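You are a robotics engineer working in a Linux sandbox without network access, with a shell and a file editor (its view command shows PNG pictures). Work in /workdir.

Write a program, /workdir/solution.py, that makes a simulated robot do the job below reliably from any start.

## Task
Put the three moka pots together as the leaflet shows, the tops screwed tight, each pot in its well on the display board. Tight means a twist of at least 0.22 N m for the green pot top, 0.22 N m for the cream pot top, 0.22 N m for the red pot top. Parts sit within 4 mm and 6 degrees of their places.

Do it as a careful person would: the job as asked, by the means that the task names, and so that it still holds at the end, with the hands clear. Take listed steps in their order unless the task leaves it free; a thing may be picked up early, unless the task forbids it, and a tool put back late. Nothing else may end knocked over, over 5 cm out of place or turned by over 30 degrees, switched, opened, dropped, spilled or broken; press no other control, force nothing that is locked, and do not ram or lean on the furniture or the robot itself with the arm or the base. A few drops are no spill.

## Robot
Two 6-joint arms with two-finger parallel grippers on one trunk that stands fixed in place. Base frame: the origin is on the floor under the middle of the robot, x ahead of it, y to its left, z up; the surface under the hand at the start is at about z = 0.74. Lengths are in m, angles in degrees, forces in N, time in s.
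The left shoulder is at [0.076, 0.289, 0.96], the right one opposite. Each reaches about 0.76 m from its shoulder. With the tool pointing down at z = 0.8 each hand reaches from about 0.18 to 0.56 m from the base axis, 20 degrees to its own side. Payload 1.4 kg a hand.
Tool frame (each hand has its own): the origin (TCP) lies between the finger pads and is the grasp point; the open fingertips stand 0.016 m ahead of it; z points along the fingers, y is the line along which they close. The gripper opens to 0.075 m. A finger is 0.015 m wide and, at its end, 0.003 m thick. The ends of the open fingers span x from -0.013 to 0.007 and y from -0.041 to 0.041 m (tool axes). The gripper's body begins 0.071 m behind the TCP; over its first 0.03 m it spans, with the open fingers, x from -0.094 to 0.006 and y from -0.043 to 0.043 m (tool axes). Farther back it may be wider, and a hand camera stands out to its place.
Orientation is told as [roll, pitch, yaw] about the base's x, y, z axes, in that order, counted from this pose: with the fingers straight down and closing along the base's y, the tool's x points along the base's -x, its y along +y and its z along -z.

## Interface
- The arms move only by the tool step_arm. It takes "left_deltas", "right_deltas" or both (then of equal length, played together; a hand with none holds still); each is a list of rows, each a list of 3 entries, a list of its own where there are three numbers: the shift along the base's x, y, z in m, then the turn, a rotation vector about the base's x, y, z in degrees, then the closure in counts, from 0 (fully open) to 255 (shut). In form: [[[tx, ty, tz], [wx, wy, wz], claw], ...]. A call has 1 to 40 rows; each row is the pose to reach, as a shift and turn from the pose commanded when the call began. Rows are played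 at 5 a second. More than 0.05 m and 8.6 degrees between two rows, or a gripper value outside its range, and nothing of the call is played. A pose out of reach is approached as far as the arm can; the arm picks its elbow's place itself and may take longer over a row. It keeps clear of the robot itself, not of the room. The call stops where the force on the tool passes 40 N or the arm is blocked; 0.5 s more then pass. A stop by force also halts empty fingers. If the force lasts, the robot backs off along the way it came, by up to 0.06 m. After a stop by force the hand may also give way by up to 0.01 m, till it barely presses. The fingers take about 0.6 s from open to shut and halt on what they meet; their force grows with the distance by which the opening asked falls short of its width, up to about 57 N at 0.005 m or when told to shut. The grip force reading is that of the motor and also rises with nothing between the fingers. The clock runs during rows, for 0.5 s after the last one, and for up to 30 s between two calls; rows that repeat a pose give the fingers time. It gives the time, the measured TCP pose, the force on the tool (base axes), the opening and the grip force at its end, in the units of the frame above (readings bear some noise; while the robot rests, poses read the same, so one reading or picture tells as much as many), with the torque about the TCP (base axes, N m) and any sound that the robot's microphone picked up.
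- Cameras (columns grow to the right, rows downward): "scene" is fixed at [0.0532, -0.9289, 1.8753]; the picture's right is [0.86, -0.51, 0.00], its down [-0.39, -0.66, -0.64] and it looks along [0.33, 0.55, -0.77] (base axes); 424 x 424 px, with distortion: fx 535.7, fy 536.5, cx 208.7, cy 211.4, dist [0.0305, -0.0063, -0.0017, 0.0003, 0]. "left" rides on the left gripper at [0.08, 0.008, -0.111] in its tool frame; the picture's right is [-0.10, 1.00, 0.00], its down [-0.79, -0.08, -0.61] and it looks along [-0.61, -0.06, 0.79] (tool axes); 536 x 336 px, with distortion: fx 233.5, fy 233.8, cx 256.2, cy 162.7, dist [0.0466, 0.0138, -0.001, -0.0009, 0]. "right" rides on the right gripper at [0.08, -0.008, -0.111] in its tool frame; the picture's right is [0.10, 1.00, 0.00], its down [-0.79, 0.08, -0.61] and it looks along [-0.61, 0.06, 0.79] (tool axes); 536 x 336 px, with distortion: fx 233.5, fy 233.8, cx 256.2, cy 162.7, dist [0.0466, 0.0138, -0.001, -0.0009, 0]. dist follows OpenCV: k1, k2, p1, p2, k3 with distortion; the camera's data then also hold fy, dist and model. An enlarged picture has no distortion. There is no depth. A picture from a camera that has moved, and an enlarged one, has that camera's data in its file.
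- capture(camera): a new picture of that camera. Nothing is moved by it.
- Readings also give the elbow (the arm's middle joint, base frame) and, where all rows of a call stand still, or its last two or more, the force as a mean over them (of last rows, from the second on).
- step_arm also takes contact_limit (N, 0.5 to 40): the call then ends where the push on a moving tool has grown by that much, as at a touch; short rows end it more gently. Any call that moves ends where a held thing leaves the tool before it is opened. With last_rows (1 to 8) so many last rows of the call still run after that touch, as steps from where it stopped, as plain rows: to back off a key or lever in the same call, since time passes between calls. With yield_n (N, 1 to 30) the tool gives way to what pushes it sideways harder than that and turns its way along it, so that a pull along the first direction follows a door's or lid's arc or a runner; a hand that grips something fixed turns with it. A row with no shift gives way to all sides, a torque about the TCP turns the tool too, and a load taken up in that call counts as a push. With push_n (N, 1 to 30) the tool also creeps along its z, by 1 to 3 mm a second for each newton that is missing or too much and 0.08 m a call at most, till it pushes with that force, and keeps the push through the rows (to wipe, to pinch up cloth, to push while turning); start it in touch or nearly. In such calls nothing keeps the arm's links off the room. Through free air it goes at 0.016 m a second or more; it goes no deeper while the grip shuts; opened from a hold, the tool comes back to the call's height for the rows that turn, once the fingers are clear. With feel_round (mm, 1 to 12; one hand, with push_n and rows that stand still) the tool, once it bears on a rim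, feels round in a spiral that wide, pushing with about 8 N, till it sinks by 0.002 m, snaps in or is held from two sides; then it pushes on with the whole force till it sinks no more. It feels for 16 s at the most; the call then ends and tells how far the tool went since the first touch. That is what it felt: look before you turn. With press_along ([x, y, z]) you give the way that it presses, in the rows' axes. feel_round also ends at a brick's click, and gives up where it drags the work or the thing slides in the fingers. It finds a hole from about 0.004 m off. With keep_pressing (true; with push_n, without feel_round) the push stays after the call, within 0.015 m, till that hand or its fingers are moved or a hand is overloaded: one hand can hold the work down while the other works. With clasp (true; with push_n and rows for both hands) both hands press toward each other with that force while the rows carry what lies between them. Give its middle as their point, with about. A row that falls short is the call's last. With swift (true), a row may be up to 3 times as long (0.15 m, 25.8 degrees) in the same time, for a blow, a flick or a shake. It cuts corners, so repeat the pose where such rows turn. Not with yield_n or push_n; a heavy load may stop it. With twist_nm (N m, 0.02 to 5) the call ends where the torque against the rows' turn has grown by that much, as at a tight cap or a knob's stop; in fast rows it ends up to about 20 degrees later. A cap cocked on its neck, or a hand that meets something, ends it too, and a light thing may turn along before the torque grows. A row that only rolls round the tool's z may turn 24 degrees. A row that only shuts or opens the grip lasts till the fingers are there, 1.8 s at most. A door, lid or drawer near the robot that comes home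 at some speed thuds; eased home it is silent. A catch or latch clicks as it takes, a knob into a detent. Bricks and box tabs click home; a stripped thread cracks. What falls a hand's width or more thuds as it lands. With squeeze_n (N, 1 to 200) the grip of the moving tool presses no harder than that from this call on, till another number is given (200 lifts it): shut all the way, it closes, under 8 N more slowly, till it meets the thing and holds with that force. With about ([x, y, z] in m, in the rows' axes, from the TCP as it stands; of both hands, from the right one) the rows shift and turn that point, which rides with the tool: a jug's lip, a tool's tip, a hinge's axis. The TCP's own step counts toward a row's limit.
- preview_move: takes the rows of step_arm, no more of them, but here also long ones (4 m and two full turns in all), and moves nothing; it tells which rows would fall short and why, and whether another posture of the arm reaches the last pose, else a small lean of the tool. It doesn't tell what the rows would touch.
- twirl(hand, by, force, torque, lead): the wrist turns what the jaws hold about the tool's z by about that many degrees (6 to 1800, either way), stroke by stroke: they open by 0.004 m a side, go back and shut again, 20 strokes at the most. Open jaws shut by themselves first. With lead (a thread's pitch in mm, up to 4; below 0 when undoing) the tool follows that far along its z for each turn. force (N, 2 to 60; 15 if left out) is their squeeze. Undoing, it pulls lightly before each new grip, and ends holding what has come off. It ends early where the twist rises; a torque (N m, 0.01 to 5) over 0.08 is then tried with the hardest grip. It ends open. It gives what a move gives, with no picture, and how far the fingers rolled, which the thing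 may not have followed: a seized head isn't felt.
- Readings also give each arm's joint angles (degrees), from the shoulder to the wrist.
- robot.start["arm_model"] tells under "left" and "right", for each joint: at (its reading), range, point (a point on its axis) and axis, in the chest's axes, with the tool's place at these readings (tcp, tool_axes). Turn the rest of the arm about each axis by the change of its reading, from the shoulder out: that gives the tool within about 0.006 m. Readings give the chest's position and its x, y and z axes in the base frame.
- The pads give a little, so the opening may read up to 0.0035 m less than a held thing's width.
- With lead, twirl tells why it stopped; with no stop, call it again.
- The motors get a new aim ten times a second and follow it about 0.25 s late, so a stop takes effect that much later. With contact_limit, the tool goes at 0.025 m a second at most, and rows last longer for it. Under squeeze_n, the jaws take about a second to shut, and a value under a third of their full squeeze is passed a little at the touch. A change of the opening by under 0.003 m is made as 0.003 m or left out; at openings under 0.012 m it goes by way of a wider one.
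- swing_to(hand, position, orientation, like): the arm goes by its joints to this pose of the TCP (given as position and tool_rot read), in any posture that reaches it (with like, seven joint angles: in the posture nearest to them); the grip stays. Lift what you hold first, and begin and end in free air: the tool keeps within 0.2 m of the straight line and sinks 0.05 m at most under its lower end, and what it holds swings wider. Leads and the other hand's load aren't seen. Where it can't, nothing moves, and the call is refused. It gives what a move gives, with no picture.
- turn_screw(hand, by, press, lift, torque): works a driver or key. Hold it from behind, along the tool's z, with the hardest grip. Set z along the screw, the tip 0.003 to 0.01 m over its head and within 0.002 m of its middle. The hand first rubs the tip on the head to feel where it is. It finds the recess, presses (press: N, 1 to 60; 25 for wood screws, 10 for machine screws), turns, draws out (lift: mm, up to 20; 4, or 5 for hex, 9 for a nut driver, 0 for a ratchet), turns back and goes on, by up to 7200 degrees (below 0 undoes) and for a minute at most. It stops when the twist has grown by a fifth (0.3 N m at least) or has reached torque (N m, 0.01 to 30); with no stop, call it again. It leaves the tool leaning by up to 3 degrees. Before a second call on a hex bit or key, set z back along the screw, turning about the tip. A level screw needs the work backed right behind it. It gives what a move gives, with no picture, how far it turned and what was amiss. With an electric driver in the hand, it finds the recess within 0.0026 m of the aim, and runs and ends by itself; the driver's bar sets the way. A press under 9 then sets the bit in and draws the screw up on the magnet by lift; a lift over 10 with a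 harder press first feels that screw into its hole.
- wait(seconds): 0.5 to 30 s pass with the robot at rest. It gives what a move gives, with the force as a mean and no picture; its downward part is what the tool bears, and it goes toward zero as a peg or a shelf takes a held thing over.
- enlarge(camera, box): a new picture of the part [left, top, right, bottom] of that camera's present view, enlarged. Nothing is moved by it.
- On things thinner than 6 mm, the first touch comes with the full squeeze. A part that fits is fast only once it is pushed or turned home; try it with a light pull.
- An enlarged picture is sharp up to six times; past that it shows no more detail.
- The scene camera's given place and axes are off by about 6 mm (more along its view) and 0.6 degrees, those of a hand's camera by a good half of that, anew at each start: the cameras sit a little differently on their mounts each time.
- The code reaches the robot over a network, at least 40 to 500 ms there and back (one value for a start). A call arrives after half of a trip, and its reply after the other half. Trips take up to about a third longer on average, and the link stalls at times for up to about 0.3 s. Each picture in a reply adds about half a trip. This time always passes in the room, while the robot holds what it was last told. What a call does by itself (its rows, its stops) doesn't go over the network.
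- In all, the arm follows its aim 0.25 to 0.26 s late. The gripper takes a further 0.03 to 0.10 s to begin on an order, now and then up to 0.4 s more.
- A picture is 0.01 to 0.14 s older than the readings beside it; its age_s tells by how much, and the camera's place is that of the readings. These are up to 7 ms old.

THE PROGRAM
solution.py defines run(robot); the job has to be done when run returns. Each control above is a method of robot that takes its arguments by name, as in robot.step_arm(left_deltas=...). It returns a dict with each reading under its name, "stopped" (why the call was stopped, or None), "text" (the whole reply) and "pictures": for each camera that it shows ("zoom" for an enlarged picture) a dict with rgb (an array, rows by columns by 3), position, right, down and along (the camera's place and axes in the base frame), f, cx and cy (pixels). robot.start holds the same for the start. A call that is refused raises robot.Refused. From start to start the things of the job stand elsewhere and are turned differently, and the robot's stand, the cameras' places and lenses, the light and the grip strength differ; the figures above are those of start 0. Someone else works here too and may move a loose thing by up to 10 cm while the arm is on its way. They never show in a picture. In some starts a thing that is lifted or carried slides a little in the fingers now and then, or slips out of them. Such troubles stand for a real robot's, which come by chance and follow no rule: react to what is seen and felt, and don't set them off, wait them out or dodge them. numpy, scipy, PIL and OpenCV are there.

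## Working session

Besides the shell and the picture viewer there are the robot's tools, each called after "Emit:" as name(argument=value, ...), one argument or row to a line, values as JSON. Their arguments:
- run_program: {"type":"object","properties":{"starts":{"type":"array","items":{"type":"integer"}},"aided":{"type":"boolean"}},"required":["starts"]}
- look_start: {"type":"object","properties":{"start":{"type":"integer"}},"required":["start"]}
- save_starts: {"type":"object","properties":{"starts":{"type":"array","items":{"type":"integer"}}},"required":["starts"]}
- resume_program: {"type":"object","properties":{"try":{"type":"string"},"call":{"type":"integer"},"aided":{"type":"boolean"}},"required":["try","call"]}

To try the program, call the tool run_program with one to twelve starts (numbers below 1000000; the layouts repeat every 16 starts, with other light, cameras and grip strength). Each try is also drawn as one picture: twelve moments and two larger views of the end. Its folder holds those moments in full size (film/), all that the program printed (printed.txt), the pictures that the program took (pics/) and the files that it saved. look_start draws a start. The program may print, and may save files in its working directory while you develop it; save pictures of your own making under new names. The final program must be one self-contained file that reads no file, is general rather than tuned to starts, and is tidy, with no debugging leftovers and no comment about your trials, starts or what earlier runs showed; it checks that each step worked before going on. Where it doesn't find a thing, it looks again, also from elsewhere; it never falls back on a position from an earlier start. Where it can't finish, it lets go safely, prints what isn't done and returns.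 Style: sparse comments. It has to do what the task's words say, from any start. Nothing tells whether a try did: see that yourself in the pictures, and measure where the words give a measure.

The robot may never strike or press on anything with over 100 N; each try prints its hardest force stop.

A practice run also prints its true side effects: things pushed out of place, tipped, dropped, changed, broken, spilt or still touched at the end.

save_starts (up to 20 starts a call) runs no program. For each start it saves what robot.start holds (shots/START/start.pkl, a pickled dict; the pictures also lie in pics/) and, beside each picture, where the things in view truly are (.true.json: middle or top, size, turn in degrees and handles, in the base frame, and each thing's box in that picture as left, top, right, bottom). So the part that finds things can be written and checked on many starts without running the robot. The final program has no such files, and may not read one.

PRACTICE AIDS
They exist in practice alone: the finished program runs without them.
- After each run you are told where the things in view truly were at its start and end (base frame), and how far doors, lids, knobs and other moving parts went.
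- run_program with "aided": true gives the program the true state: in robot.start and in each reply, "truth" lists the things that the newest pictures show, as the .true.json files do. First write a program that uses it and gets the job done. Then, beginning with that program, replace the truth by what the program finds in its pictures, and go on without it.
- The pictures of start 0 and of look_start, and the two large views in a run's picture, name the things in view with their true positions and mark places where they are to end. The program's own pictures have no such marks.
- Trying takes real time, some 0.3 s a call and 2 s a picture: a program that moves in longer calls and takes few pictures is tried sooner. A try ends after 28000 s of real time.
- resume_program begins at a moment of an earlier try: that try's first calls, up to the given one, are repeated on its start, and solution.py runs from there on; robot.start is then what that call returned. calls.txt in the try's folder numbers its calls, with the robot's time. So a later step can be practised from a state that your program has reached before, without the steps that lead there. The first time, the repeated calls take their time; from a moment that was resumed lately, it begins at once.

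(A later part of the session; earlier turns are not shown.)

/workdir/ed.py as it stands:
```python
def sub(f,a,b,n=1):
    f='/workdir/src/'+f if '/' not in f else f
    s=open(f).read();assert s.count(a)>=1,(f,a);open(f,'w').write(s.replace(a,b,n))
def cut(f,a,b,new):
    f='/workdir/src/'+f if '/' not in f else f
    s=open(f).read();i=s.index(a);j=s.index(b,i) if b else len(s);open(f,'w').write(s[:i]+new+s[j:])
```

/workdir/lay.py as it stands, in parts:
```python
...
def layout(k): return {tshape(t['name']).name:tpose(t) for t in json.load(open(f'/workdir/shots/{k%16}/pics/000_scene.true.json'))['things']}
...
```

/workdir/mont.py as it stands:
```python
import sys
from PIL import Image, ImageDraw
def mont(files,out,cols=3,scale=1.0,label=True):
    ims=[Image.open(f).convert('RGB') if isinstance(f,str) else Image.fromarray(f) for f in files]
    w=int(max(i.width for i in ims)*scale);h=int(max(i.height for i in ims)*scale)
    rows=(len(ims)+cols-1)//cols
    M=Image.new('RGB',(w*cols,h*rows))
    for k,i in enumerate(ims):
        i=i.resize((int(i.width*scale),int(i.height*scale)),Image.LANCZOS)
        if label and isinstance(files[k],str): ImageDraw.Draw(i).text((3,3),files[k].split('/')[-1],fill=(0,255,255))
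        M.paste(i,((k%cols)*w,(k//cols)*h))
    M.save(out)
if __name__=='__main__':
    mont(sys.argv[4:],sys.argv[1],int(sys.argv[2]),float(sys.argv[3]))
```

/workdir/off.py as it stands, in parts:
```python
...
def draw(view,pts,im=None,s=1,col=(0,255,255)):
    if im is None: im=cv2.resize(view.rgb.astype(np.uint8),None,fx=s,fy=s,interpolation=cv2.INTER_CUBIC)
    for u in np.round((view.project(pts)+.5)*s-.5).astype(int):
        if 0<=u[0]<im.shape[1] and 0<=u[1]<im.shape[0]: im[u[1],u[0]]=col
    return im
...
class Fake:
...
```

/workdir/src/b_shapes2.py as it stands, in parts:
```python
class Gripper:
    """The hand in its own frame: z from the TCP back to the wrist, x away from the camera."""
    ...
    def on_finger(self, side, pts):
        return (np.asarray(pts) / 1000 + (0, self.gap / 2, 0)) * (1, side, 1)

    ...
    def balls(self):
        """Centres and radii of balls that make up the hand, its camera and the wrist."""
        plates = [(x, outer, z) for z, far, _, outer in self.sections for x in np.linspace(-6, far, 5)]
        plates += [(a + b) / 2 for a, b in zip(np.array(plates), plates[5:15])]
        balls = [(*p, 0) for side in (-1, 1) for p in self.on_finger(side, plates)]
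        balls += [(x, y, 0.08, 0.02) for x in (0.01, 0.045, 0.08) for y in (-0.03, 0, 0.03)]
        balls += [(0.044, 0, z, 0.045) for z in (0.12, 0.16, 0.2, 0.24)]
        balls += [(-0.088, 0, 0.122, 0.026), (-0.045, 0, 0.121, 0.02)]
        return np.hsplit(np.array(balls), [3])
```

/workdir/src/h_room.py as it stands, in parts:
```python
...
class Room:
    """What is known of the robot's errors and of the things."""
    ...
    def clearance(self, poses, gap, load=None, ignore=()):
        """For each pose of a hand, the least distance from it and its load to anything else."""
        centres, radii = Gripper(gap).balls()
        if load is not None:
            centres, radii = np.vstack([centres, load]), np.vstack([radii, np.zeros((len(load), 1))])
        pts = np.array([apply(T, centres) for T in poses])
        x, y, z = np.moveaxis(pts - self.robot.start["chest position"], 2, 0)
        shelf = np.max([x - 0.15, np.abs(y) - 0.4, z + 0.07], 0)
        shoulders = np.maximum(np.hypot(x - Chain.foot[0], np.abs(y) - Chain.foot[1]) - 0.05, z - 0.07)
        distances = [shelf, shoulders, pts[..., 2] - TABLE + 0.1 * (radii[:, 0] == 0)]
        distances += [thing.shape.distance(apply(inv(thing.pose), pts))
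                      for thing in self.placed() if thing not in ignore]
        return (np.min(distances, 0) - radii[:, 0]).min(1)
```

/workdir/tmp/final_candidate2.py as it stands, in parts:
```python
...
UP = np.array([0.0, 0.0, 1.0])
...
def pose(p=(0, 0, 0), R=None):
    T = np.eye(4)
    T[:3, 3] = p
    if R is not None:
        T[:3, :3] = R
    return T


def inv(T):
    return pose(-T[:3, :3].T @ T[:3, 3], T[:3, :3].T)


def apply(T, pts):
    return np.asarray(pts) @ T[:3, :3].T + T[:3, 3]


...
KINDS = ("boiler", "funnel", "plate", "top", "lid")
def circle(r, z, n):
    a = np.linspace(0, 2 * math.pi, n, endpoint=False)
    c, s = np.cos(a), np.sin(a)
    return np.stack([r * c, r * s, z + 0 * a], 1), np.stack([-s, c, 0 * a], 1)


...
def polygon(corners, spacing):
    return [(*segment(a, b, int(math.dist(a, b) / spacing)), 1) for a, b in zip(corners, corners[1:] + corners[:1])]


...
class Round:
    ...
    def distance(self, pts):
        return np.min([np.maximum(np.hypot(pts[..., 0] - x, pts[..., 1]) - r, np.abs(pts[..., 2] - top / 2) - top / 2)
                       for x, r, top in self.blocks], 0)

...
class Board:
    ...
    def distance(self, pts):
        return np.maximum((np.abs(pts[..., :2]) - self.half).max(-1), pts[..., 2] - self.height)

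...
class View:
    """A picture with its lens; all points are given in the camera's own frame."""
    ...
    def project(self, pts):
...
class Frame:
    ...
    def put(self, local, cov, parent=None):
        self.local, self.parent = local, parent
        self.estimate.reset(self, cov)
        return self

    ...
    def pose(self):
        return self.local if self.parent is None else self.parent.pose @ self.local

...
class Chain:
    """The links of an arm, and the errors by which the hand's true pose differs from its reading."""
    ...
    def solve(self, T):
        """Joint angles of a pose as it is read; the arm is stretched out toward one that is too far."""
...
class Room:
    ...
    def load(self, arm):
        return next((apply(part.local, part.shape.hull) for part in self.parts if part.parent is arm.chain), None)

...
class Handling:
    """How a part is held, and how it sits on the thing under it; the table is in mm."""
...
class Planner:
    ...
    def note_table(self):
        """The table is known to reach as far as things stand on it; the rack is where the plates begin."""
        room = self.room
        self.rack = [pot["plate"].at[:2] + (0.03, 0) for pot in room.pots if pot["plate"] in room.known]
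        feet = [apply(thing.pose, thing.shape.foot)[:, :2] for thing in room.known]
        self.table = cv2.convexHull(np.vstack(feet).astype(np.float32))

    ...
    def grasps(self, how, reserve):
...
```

View /workdir/tmp/a.png

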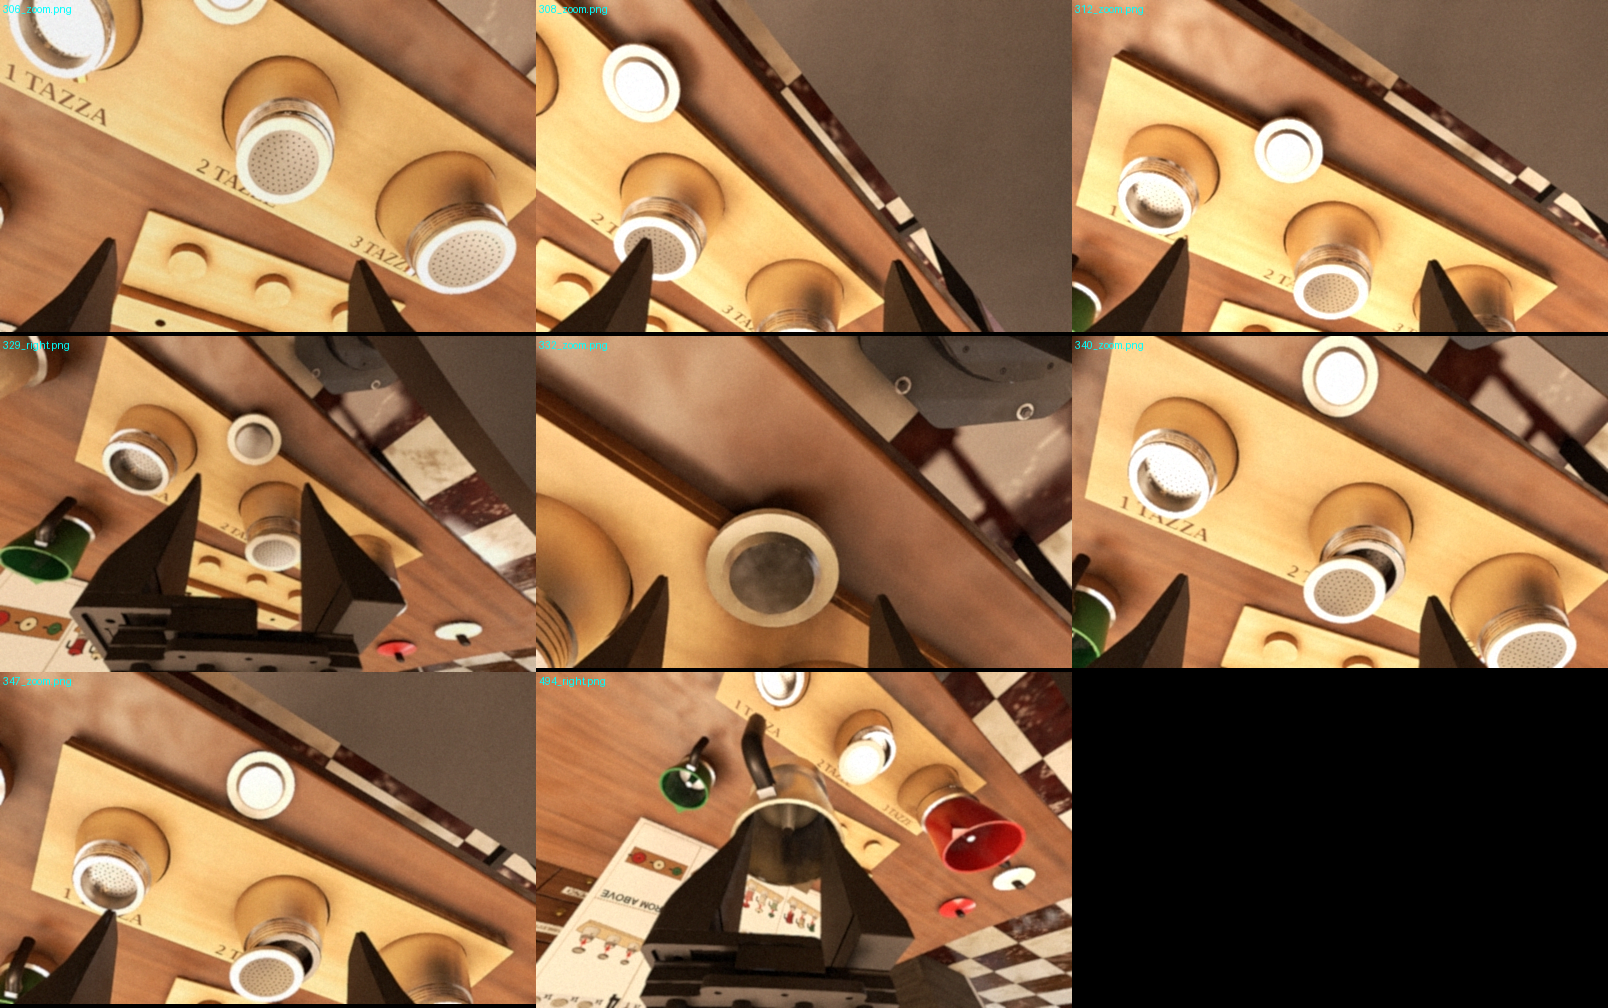

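```bash
cd /workdir && cat calls.py; python calls.py 039_start154 297 303 | cut -c1-220; cat x_drop.py; cat off.py | head -60; cat t8.py; grep -n "medium boiler" runs/039_start154/log.txt | head -12 | cut -c1-170
```

```text
import sys,pickle,numpy as np
st,rec=pickle.load(open(f'/workdir/runs/{sys.argv[1]}/rec.pkl','rb'))
for i in range(int(sys.argv[2]),int(sys.argv[3])+1):
    k,kw,r=rec[i-1];s=''
    if k=='step_arm':
        h='left' if 'left_deltas' in kw else 'right';rows=kw[h+'_deltas']
        s=f"{h[0]} n{len(rows)} claw {rows[-1][2]} {np.round(np.array(r[h+'_position'])*1e3).astype(int).tolist()} {r[h+'_tool_rot']} F{r[h+'_contact_force']} gap {r[h+'_finger_gap']} gf {r[h+'_gripper_force']} {(r['stopped'] or '')[:18]} {r.get('heard') or ''}"
    print(i,k[:4],s,*[(x['centre'],x['tilt']) for x in r.get('truth') or () if len(sys.argv)>4 and all(w in x['name'] for w in sys.argv[4:])])
297 enla 
298 step r n4 claw 34 [259, -211, 781] [0.7, -0.5, 35.0] F[-1.0, 0.3, 1.8] gap 0.0649 gf 0.0  
299 step r n2 claw 34 [257, -210, 775] [1.4, -0.1, 35.4] F[-1.8, -1.8, 9.7] gap 0.0649 gf 0.1  
300 step r n1 claw 255 [255, -206, 774] [2.7, -0.4, 35.7] F[1.3, 2.0, 6.4] gap 0.0 gf 25.1  
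301 step r n1 claw 34 [250, -200, 776] [4.9, -0.1, 34.6] F[-2.1, 2.7, 6.8] gap 0.0644 gf 0.0  
302 step r n4 claw 34 [259, -209, 801] [1.4, -0.6, 34.9] F[-0.7, 0.9, -2.3] gap 0.0648 gf 0.1  
303 step r n1 claw 0 [259, -209, 821] [1.3, -0.7, 35.2] F[0.5, 0.1, -2.8] gap 0.0748 gf 0.1  

# dev only: lets parts fall on purpose, to practise the recovery
DROP={'funnel'};UPTO='funnel'
_limit[:]=5,25
_dropped=set();_place=Job.place;_next=Job.next_step
def _dropping(j,arm,how):
    if how.part.shape.kind in DROP and how not in _dropped:
        _dropped.add(how);rng=np.random.default_rng(int(abs(arm.pose[0,3])*1e6))
        d=(how.seat()-how.part.at)*(1,1,0);s=rng.uniform(0,1);T=pose(d*s*max(0,1-.09/norm(d)))@arm.pose
        T=above(T,max(0,rng.uniform(.785,.84)-how.part.at[2]))
        with contextlib.suppress(Trouble): j.travel(arm,T)
        LOG('EVENT DROP',how.part.shape.name,how.part.at*1e3)
        arm.grip(how.free);arm.grip(Gripper.opening if how.inside else 0)
        raise Stopped('let fall on purpose')
    return _place(j,arm,how)
Job.place=_dropping
def _nx(j):
    how=_next(j)
    return how if how and KINDS.index(how.part.shape.kind)<=KINDS.index(UPTO) else None
Job.next_step=_nx
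import glob,pickle,time,sys,json
for f in sorted(glob.glob('/workdir/src/*.py')): exec(compile(open(f).read(),f,'exec'))
from mont import mont
np.set_printoptions(precision=2,suppress=True,linewidth=190)
def tsize(n): return 0 if ('small' in n or 'green' in n) else 1 if ('medium' in n or 'cream' in n) else 2
def tshape(n): return Board() if 'board' in n else Round(n.split()[-1],tsize(n))
def tpose(t):
    c=np.array(t['centre']);c[2]=t['foot_top_z'][0];R=rot_z(t['yaw']*DEG)
    if 'pot top' in t['name']: c-=R@(.011,0,0)
    return pose(c,R)
def rd(r,h): return pose(r[h+'_position'],Rotation.from_euler('xyz',r[h+'_tool_rot'],degrees=True).as_matrix())
def draw(view,pts,im=None,s=1,col=(0,255,255)):
    if im is None: im=cv2.resize(view.rgb.astype(np.uint8),None,fx=s,fy=s,interpolation=cv2.INTER_CUBIC)
    for u in np.round((view.project(pts)+.5)*s-.5).astype(int):
        if 0<=u[0]<im.shape[1] and 0<=u[1]<im.shape[0]: im[u[1],u[0]]=col
    return im
def unpack(p):
    v=View(p);v.clear=p['clear'].astype(np.float32);return v
def survey(k):
    d=pickle.load(open(glob.glob(f'/workdir/runs/01[67]_start{k}/survey.pkl')[0],'rb'))
    d['truth']={tshape(t['name']).name:tpose(t) for t in json.load(open(f'/workdir/shots/{k%16}/pics/000_scene.true.json'))['things']}
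    return d
class Fake:
    def __init__(s,start): s.start=start
def setup(k,calib=False):
    d=survey(k);E=Filter();arms={h:Arm(Fake(d['start']),E,h) for h in ('left','right')};v=unpack(d['mosaic'])
    sc=Camera(E,None,'scene').put(v.given,spread(6,6,6,.5,.5,.5))
    for a,q in zip(arms.values(),d['q']): v.cover([apply(inv(v.given),c) for c in a.solids(q)])
    shots=[Shot(v,sc)]
    for h,gap,p in d['hand']:
        a=arms[h];a.camera.picture=lambda box=None:View(p);shots.append(Shot(a.picture(),a.camera))
    T={s.name:Frame(E,s) for s in [Board()]+[Round(kd,i) for kd in KINDS for i in range(3)]}
    if calib:
        for n,t in T.items(): t.put(d['truth'][n],spread(1,1,.3,.05,.05,.5 if t.shape.kind=='board' else 0))
        d['sights']=[s.observe(list(T.values())) for s in shots]
    return d,E,arms,shots,T
cv2.setNumThreads(1)
# offline planner test with true places
from off import *
from lay import layout
import os
LEAF=pickle.load(open('tmp/leaf.pkl','rb'))
for k in map(int,sys.argv[1:]):
    room=Room(Fake(pickle.load(open(f'shots/{k}/start.pkl','rb'))));tr=layout(k);P=Planner(room);Z=np.zeros((6,6));t0=time.time()
    room.known=[t.put(tr[t.shape.name],Z) for t in [room.board]+room.parts]+[room.leaflet.put(LEAF[k],Z)]
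    P.note_table();out=[]
    def go(a,T):
        try: r=P.route(a,a.chain.angles_for(T))
        except Trouble as e: return '!ROUTE'
        return ''
    for kind in KINDS:
        for pot in room.pots[::-1]:
            part=pot[kind];how=Handling(room,part)
            for _ in range(3):
                try: p=P.taking(how)
                except Trouble as e: out.append('FAIL '+part.shape.name);break
                a=p.arm;a.command=a.chain.frames(folded(a))[6];a.gap=how.free;G=how.grasp(p.yaw,p.tilt)
                s=go(a,stations(G,how.depth)[0]);a.command=a.aim(stations(G,how.depth)[1]);part.put(inv(G)@part.pose,Z,a.chain);a.gap=how.width
                sp=P.spots(how,a);spot,yaw=P.putting(a,how,[None,*sp])
                try: P.putting(a,how,sp)
                except Trouble: s+='!NOSPOT'
                pt=how.seat() if spot is None else spot;H=upright(part.local,pt,yaw);s+=go(a,stations(H,how.entry*(spot is None))[0])
                out.append('%s%d:%s%.0f/%.0f%s%s'%(kind[0],part.shape.size,a.name[0].upper(),p.tilt/DEG,p.cost-p.tilt/DEG,'' if spot is None else '@%.2f,%.2f'%tuple(spot[:2]),s))
                part.put(H@part.local,Z)
                if spot is None: break
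            part.put(pose(how.offset-(kind=='top')*.006*UP),Z,how.base)
            if kind=='top': a,y,s=P.turning(how);out.append('(%s%.0f r%.2f)'%(a.name[0],s/DEG,norm((part.at-a.chain.base)[:2])))
    print(k,'%.0fs'%(time.time()-t0),*out,flush=True)
19:#60 p30 t100 PICK medium boiler left tilt 40 yaw -13 cost 47
20:#64 p31 t106   see 0.66 0.94 medium boiler [ 685.6  161.   739.9] tilt 0.0 yaw 0 
21:#67 p32 t108   see 0.79 0.94 medium boiler [ 685.6  161.   739.8] tilt 0.0 yaw -0 
24:#70 p32 t113 TROUBLE in hold the fingers missed the medium boiler
27:#80 p36 t121 retrieve True medium boiler [ 684.1  160.7  739.2] tilt 0.4 yaw -0
29:#80 p36 t121 PICK medium boiler left tilt 40 yaw -13 cost 46
30:#82 p37 t128   see 0.62 0.95 medium boiler [ 684.9  160.9  738.5] tilt 0.3 yaw -0 
31:#85 p38 t131   see 0.56 0.94 medium boiler [ 684.   161.7  739.4] tilt 0.7 yaw 0 
36:#93 p39 t141   see 0.49 0.81 medium boiler [ 358.5   10.6  866.5] tilt 3.7 yaw -36 slid [-2.4  0.1 -0.7  0.2  2.4]
37:#96 p40 t144   see 0.63 0.80 medium boiler [ 301.2 -110.9  806.9] tilt 0.7 yaw -37 slid [-1.6 -0.1 -0.6 -0.2  0.5]
38:#99 p41 t146   see 0.65 0.87 medium boiler [ 323.8 -135.1  769.2] tilt 0.7 yaw -36 slid [-1.7 -0.3 -0.5 -0.4  0.3]
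41:#104 p42 t151   see 0.74 0.94 medium boiler [ 327.4 -138.8  752. ] tilt 0.2 yaw -37 
```

```bash
cd /workdir && sed -n 19,36p runs/039_start154/log.txt | cut -c1-170; python calls.py 039_start154 68 72 | cut -c1-200;  python calls.py 039_start154 86 89 | cut -c1-200; grep -h "  hold" runs/03[2-9]_*/log.txt | awk '{print $5}' | sort -n | awk '{a[NR]=$1} END{print NR; for(i=1;i<=12;i++) printf "%s ",a[i]; print ""; for(i=NR-12;i<=NR;i++) printf "%s ",a[i]}'
```

```text
#60 p30 t100 PICK medium boiler left tilt 40 yaw -13 cost 47
#64 p31 t106   see 0.66 0.94 medium boiler [ 685.6  161.   739.9] tilt 0.0 yaw 0 
#67 p32 t108   see 0.79 0.94 medium boiler [ 685.6  161.   739.8] tilt 0.0 yaw -0 
#68 p32 t110   creep miss [-1.   0.3  0.2] l lag [-0.6  0.1  2.4] 0.1 F [ 0.9  0.   1.6] Tz 0.03 gap 75.0
#69 p32 t111   creep miss [-0.3  0.2 -0.8] l lag [-0.8  0.3  1.5] 0.1 F [-8.   2.3  1.3] Tz 0.02 gap 75.0
#70 p32 t113 TROUBLE in hold the fingers missed the medium boiler
#70 p32 t113 RECOVER
#72 p32 t116 FIND [ 685.6  161.   739.8]
#80 p36 t121 retrieve True medium boiler [ 684.1  160.7  739.2] tilt 0.4 yaw -0
#80 p36 t121 scores
#80 p36 t121 PICK medium boiler left tilt 40 yaw -13 cost 46
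#82 p37 t128   see 0.62 0.95 medium boiler [ 684.9  160.9  738.5] tilt 0.3 yaw -0 
#85 p38 t131   see 0.56 0.94 medium boiler [ 684.   161.7  739.4] tilt 0.7 yaw 0 
#86 p38 t132   creep miss [ 0.2  1.  -1.3] l lag [-0.6 -0.3  1.1] 0.1 F [ 5.6 -1.   0.7] Tz 0.03 gap 74.1
#87 p38 t133   creep miss [-0.3 -0.2 -0.3] l lag [-0.8 -0.5  0.8] -0.0 F [ 1.2 -0.4  2. ] Tz 0.03 gap 74.1
#88 p38 t135   hold -0.6 l lag [-1.5 -0.5 -1.2] 0.0 F [-8.8  1.4  0. ] Tz -0.01 gap 53.4
#89 p38 t136  put None yaw -49
#93 p39 t141   see 0.49 0.81 medium boiler [ 358.5   10.6  866.5] tilt 3.7 yaw -36 slid [-2.4  0.1 -0.7  0.2  2.4]
68 step l n5 claw 3 [665, 160, 814] [-0.7, -40.2, -13.1] F[0.9, 0.0, 1.6] gap 0.075 gf 0.1  
69 step l n2 claw 3 [666, 160, 807] [-0.7, -39.9, -13.1] F[-8.0, 2.3, 1.3] gap 0.075 gf 0.1  
70 step l n1 claw 255 [665, 160, 805] [-0.7, -39.8, -13.1] F[-9.0, 2.2, -0.2] gap 0.0571 gf 21.3  
71 step l n1 claw 3 [664, 161, 804] [-0.8, -39.4, -13.0] F[5.1, -1.0, -0.5] gap 0.0741 gf 0.1  
72 step l n4 claw 3 [666, 159, 830] [-0.7, -40.5, -13.1] F[-6.2, 0.8, -1.4] gap 0.0741 gf 0.0  
86 step l n5 claw 3 [663, 163, 813] [-0.1, -40.5, -13.3] F[5.6, -1.0, 0.7] gap 0.0741 gf 0.0  
87 step l n2 claw 3 [663, 162, 808] [-0.1, -40.5, -13.4] F[1.2, -0.4, 2.0] gap 0.0741 gf 0.1  
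88 step l n1 claw 255 [662, 162, 806] [-0.2, -40.4, -13.3] F[-8.8, 1.4, 0.0] gap 0.0534 gf 23.2  
89 step l n3 claw 255 [660, 163, 819] [-0.2, -39.7, -13.2] F[-1.2, 0.4, -4.3] gap 0.0534 gf 23.1  
875
-2.0 -1.9 -1.8 -1.6 -1.6 -1.6 -1.6 -1.6 -1.6 -1.6 -1.5 -1.5 
3.1 3.1 3.1 3.1 3.1 3.1 3.1 3.2 3.3 3.3 3.5 3.8 3.8 
```

```bash
cd /workdir && cat lay.py; cat > tmp/shelf.py <<'E'
import sys;sys.path.insert(0,'/workdir')
from off import *
import os
ims=[]
for k in (0,3,10,5,9,13):
    s=pickle.load(open(f'shots/{k}/start.pkl','rb'));v=View(s['pictures']['scene'])
    c=np.array(s['chest position'])
    pts=[]
    for z in (-0.07,-0.11):
        cs=[(0.15,0.4,z),(-0.1,0.4,z),(-0.1,-0.4,z),(0.15,-0.4,z)]
        pts+=[p[0]+c for p in polygon(cs,0.01)]
    ims.append(draw(v,apply(inv(v.given),np.vstack(pts)),None,2)[:700])
if os.path.exists('tmp/a.png'): os.remove('tmp/a.png')
mont(ims,'tmp/a.png',3,0.7)
E
python tmp/shelf.py
```

```text
from off import *
def rack_of(tr):
    a,b=tr['small plate'][:3,3],tr['large plate'][:3,3];R=rot_z(math.atan2(*(b-a)[1::-1]));return pose((a+b)/2*(1,1,0)+(0,0,.74),R)@pose((0,.031,0))
def layout(k): return {tshape(t['name']).name:tpose(t) for t in json.load(open(f'/workdir/shots/{k%16}/pics/000_scene.true.json'))['things']}
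if __name__=='__main__':
  ims=[]
  for k in range(16):
    tr=layout(k);im=np.full((230,400,3),255,np.uint8);S=280
    px=lambda p:(int(200-p[1]*S),int(235-p[0]*S))
    for n,T in tr.items():
        if 'board' in n:
            cv2.polylines(im,[np.array([px(apply(T,(sx*.19,sy*.06,0))) for sx,sy in((1,1),(1,-1),(-1,-1),(-1,1))])],True,(150,120,0))
            for w,r in zip(Board.wells,Board.well_radii): cv2.circle(im,px(apply(T,w)),int(r*S),(150,120,0))
        else:
            s=tshape(n);col={'boiler':(0,0,0),'funnel':(0,0,255),'plate':(150,150,150),'top':(255,0,0),'lid':(0,160,0)}[s.kind]
            cv2.circle(im,px(T[:3,3]),int(s.radius*S),col);cv2.putText(im,str(s.size),tuple(np.add(px(T[:3,3]),(-3,3))),0,.3,col)
            if s.kind=='top': cv2.line(im,px(apply(T,(s.radius,0,0))),px(apply(T,(s.radius+.033,0,0))),col,2)
    for sd in(1,-1): cv2.circle(im,px((.06,.3*sd)),int(.53*S),(220,220,220));cv2.circle(im,px((.06,.3*sd)),3,(0,0,0))
    cv2.putText(im,str(k)+' n%d'%len(tr),(5,15),0,.5,(0,0,0));cv2.rectangle(im,(0,0),(399,229),(0,0,0));ims.append(im)
  from PIL import Image
  Image.fromarray(np.vstack([np.hstack(ims[i:i+4]) for i in range(0,16,4)])).save('tmp/a.png')
```

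View /workdir/tmp/a.png

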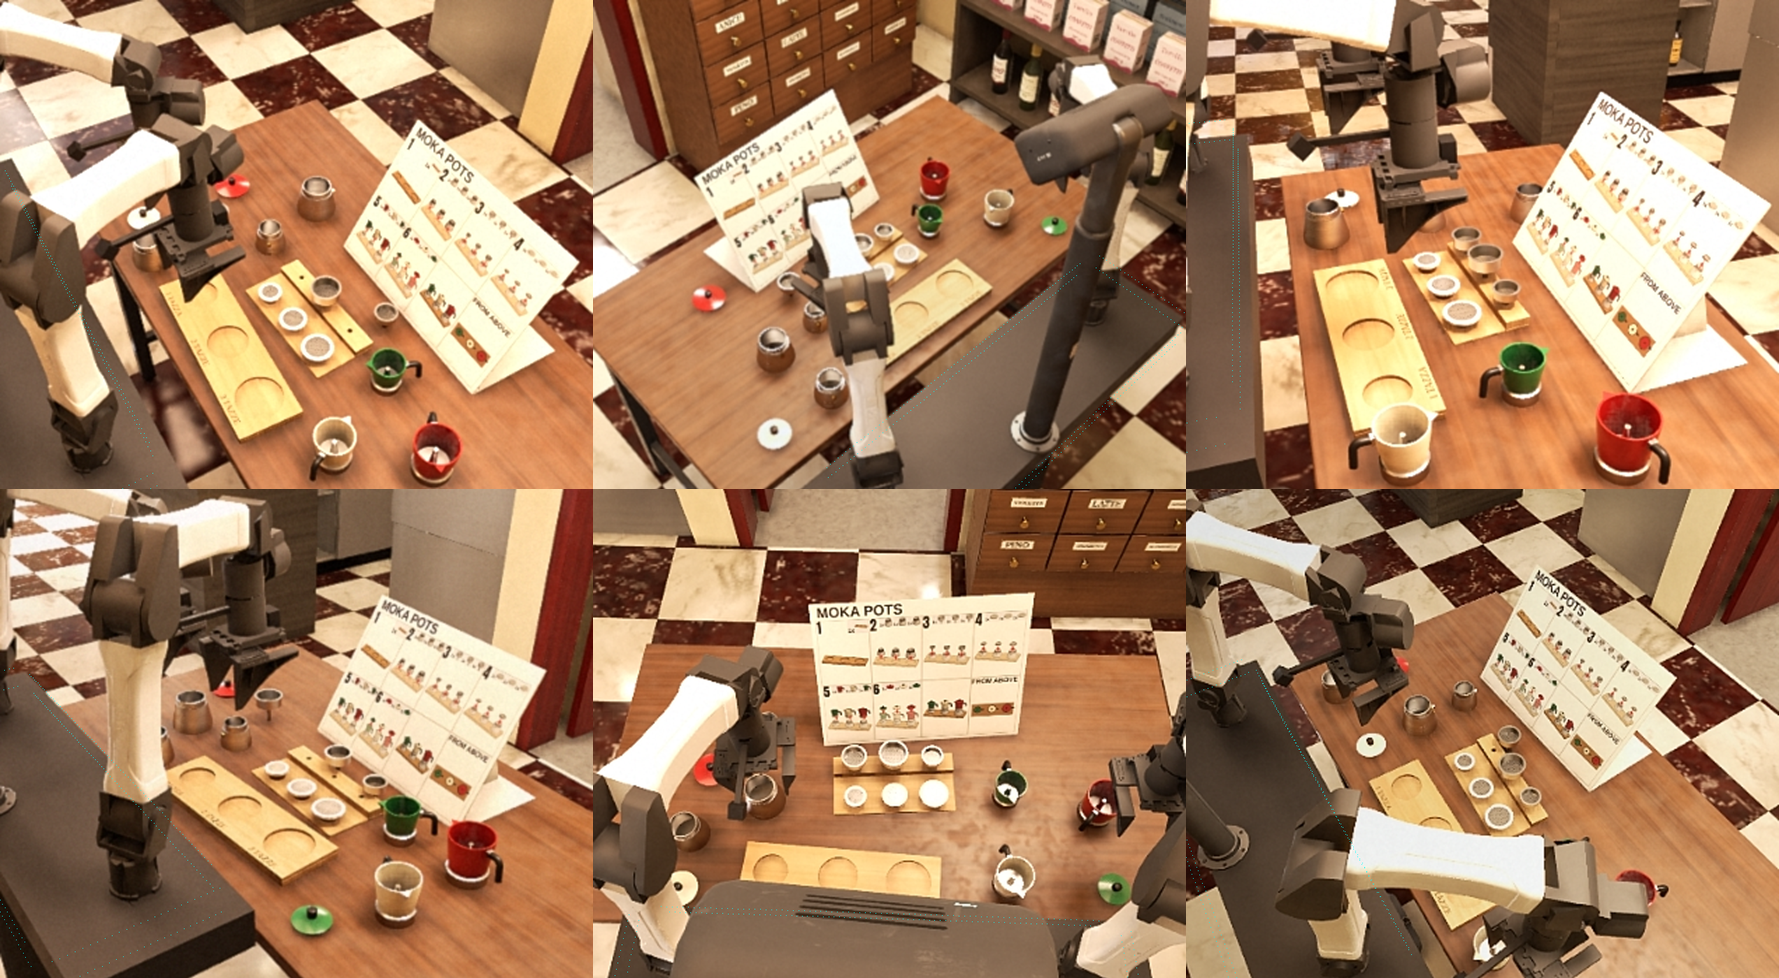

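```bash
cd /workdir && cat > tmp/shelf.py <<'E'
import sys;sys.path.insert(0,'/workdir')
from off import *
import os
ims=[]
for k in (0,3,10,5,2,13,7,12):
    s=pickle.load(open(f'shots/{k}/start.pkl','rb'));v=View(s['pictures']['scene'])
    c=np.array(s['chest position']);print(k,c)
    im=np.clip(255*(v.rgb/255.)**.6,0,255).astype(np.uint8).copy()
    for z,col in ((-0.07,(0,255,255)),):
        cs=[(0.15,0.4,z),(-0.1,0.4,z),(-0.1,-0.4,z),(0.15,-0.4,z)]
        for p in polygon(cs,0.01):
            cv2.polylines(im,[np.round(v.project(apply(inv(v.given),p[0]+c))).astype(np.int32)],False,col)
    ims.append(im)
if os.path.exists('tmp/a.png'): os.remove('tmp/a.png')
mont(ims,'tmp/a.png',4,1)
E
python tmp/shelf.py
```

```text
0 [-0.    0.    0.96]
3 [-0.   -0.    0.96]
10 [0.   0.   0.96]
5 [ 0.   -0.    0.96]
2 [0.   0.   0.96]
13 [-0.   -0.    0.96]
7 [0.   0.   0.96]
12 [-0.    0.    0.96]
```

View /workdir/tmp/a.png

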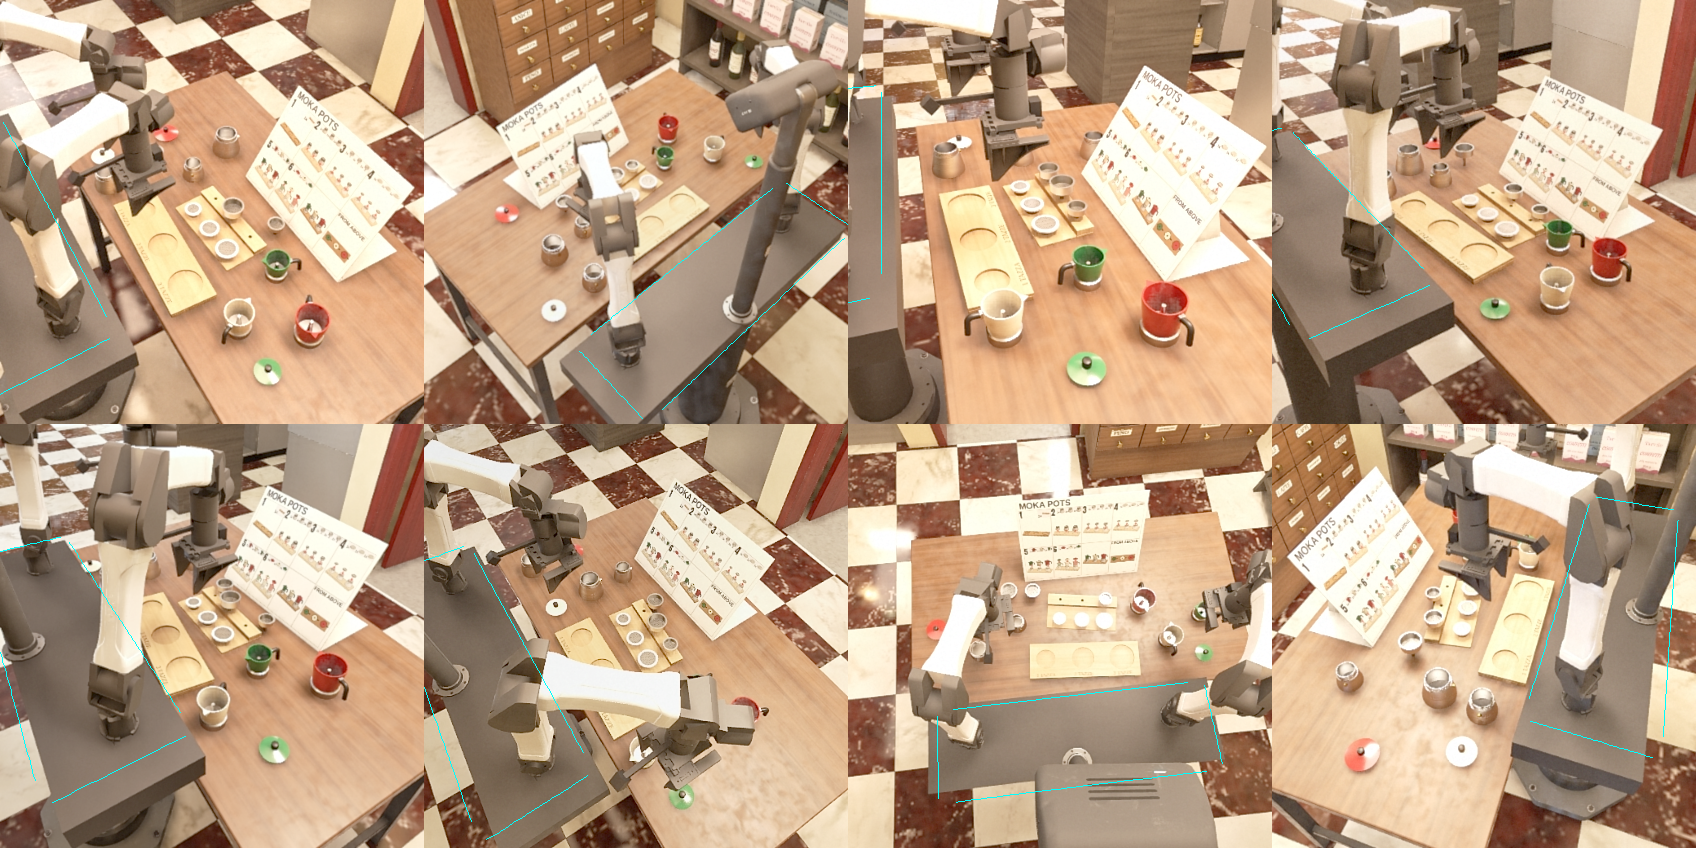

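```bash
cd /workdir && cat > tmp/shelf2.py <<'E'
import sys;sys.path.insert(0,'/workdir')
from off import *
from scipy.optimize import least_squares
def tri(obs):
    V=[(View(pickle.load(open(f'shots/{k}/start.pkl','rb'))['pictures']['scene']),sd,uv) for k,sd,uv in obs]
    f=lambda p:np.concatenate([v.project(apply(inv(v.given),p*(1,sd,1)))-uv for v,sd,uv in V])
    r=least_squares(f,(.15,.4,.89));print(r.x*1e3,r.fun)
tri([(5,-1,(181,302)),(2,-1,(204,338)),(0,-1,(137,367)),(12,1,(240,329)),(3,1,(137,358)),(13,-1,(178,366))])
tri([(5,-1,(180,322)),(2,-1,(204,360)),(0,-1,(138,381)),(12,1,(240,346)),(3,1,(139,373))])
E
python tmp/shelf2.py; python lay.py
```

```text
[153.24 449.43 864.91] [-0.3   5.73  5.14 -0.45 -7.88 -7.69  0.92 -5.84 -1.58  4.98  4.87  3.82]
[142.32 468.94 836.45] [ 1.83  6.63  5.42 -1.31 -8.11 -5.    2.8  -5.05 -6.01  3.29]
```

View /workdir/tmp/a.png

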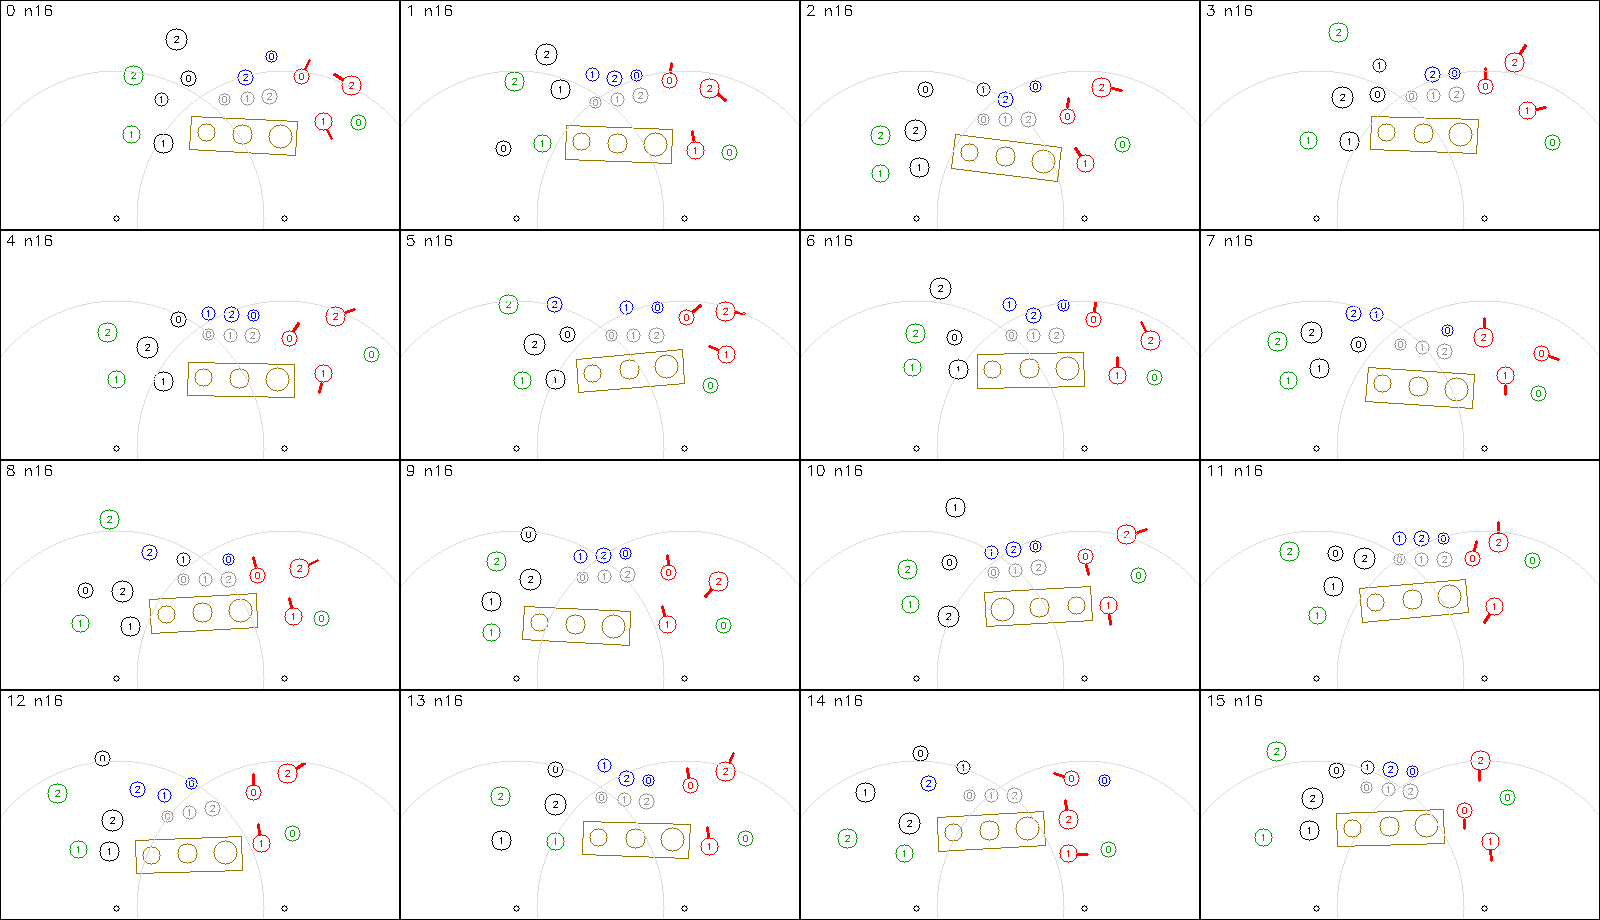

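```bash
cd /workdir && cp -r src src_bak6
cat > tmp/e.py <<'E'
from ed import *
sub('b_shapes2.py','''        balls = [(*p, 0) for side in (-1, 1) for p in self.on_finger(side, plates)]
''','''        balls = [(*p, 0) for side in (-1, 1) for p in self.on_finger(side, plates)]
        balls += [(*p, 0) for side in (-0.6, -0.2, 0.2, 0.6) for p in self.on_finger(side, plates[::5] + plates[4::5])]
''')
sub('b_shapes2.py','"""Centres and radii of balls that make up the hand, its camera and the wrist."""','"""Centres and radii of balls that make up the hand, what its fingers sweep, its camera and the wrist."""')
sub('h_room.py','np.abs(y) - 0.4,','np.abs(y) - 0.44,')
E
PYTHONPATH=. python tmp/e.py
cat > t28.py <<'E'
# map of places where a fallen part can be grasped (nominal kinematics)
from off import *
from lay import layout,rack_of
import os
from PIL import Image
LEAF=pickle.load(open('tmp/leaf.pkl','rb'))
def af(s,T,margin=0.0):
    q=s.solve(T);return q if (q>s.low+margin).all() and (q<s.high-margin).all() else None
Chain.angles_for=af
Gripper.balls=(lambda f:(lambda s,c={}:c.setdefault(s.gap,None) or c.__setitem__(s.gap,f(s)) or c[s.gap]))(Gripper.balls)
def scene(k,kind,size):
    room=Room(Fake(pickle.load(open(f'shots/{k}/start.pkl','rb'))));tr=layout(k);P=Planner(room);Z=np.zeros((6,6))
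    room.known=[t.put(tr[t.shape.name],Z) for t in [room.board]+room.parts]+[room.leaflet.put(LEAF[k],Z)]
    P.note_table()
    for kd in KINDS:
        for pot in room.pots[::-1]:
            how=Handling(room,pot[kd])
            if kd==kind and pot is room.pots[size]: return room,P,how,tr
            pot[kd].put(pose(how.offset-(kd=='top')*.006*UP),Z,how.base)
if __name__=='__main__':
  kind,size=sys.argv[1],int(sys.argv[2]);ims=[]
  for k in map(int,sys.argv[3:]):
    room,P,how,tr=scene(k,kind,size);part=how.part;B=room.board.pose;S=900;im=np.full((330,520,3),255,np.uint8);t0=time.time()
    px=lambda p:(int(260-(p[1]-B[1,3])*S),int(190-(p[0]-B[0,3])*S))
    cv2.polylines(im,[np.array([px(apply(B,(sx*.19,sy*.06,0))) for sx,sy in((1,1),(1,-1),(-1,-1),(-1,1))])],True,(150,120,0))
    for t in room.parts:
        if t is not part: cv2.circle(im,px(t.at),int(t.shape.radius*S),(0,0,0))
    n=bad=0;r=part.shape.radius
    for u in np.arange(-.24,.241,.015):
        for v in (-.105,-.09,-.061-r,-.055,-.04,-.02,0,.02,.04,.055,.061+r,.09,.105,.13):
            out=max(abs(u)-.19,abs(v)-.06)
            if 0<out<r: continue
            p=apply(B,(u,v,.018*(out<=0)))
            if min(t.shape.distance(apply(inv(t.pose),p)) for t in room.parts if t is not part)<r-.002: continue
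            part.put(pose(p),np.zeros((6,6)))
            g=next(P.grasps(how,1),None);col=(0,180,0)
            if g is None: g=next(P.grasps(how,.3),None);col=(230,180,0)
            n+=1;bad+=g is None
            cv2.circle(im,px(p),4,(255,0,0) if g is None else col,-1)
    cv2.putText(im,f'{k}: {bad}/{n}',(5,15),0,.5,(0,0,0));ims.append(im);print(k,bad,n,'%.0fs'%(time.time()-t0),flush=True)
  if os.path.exists('tmp/a.png'): os.remove('tmp/a.png')
  mont(ims,'tmp/a.png',min(3,len(ims)),1)
E
OMP_NUM_THREADS=1 python t28.py plate 1 0 2 7 9 10 12
```

```text
0 24 284 31s
2 111 273 84s
7 110 297 83s
9 134 306 78s
10 96 269 75s
12 137 283 86s
```

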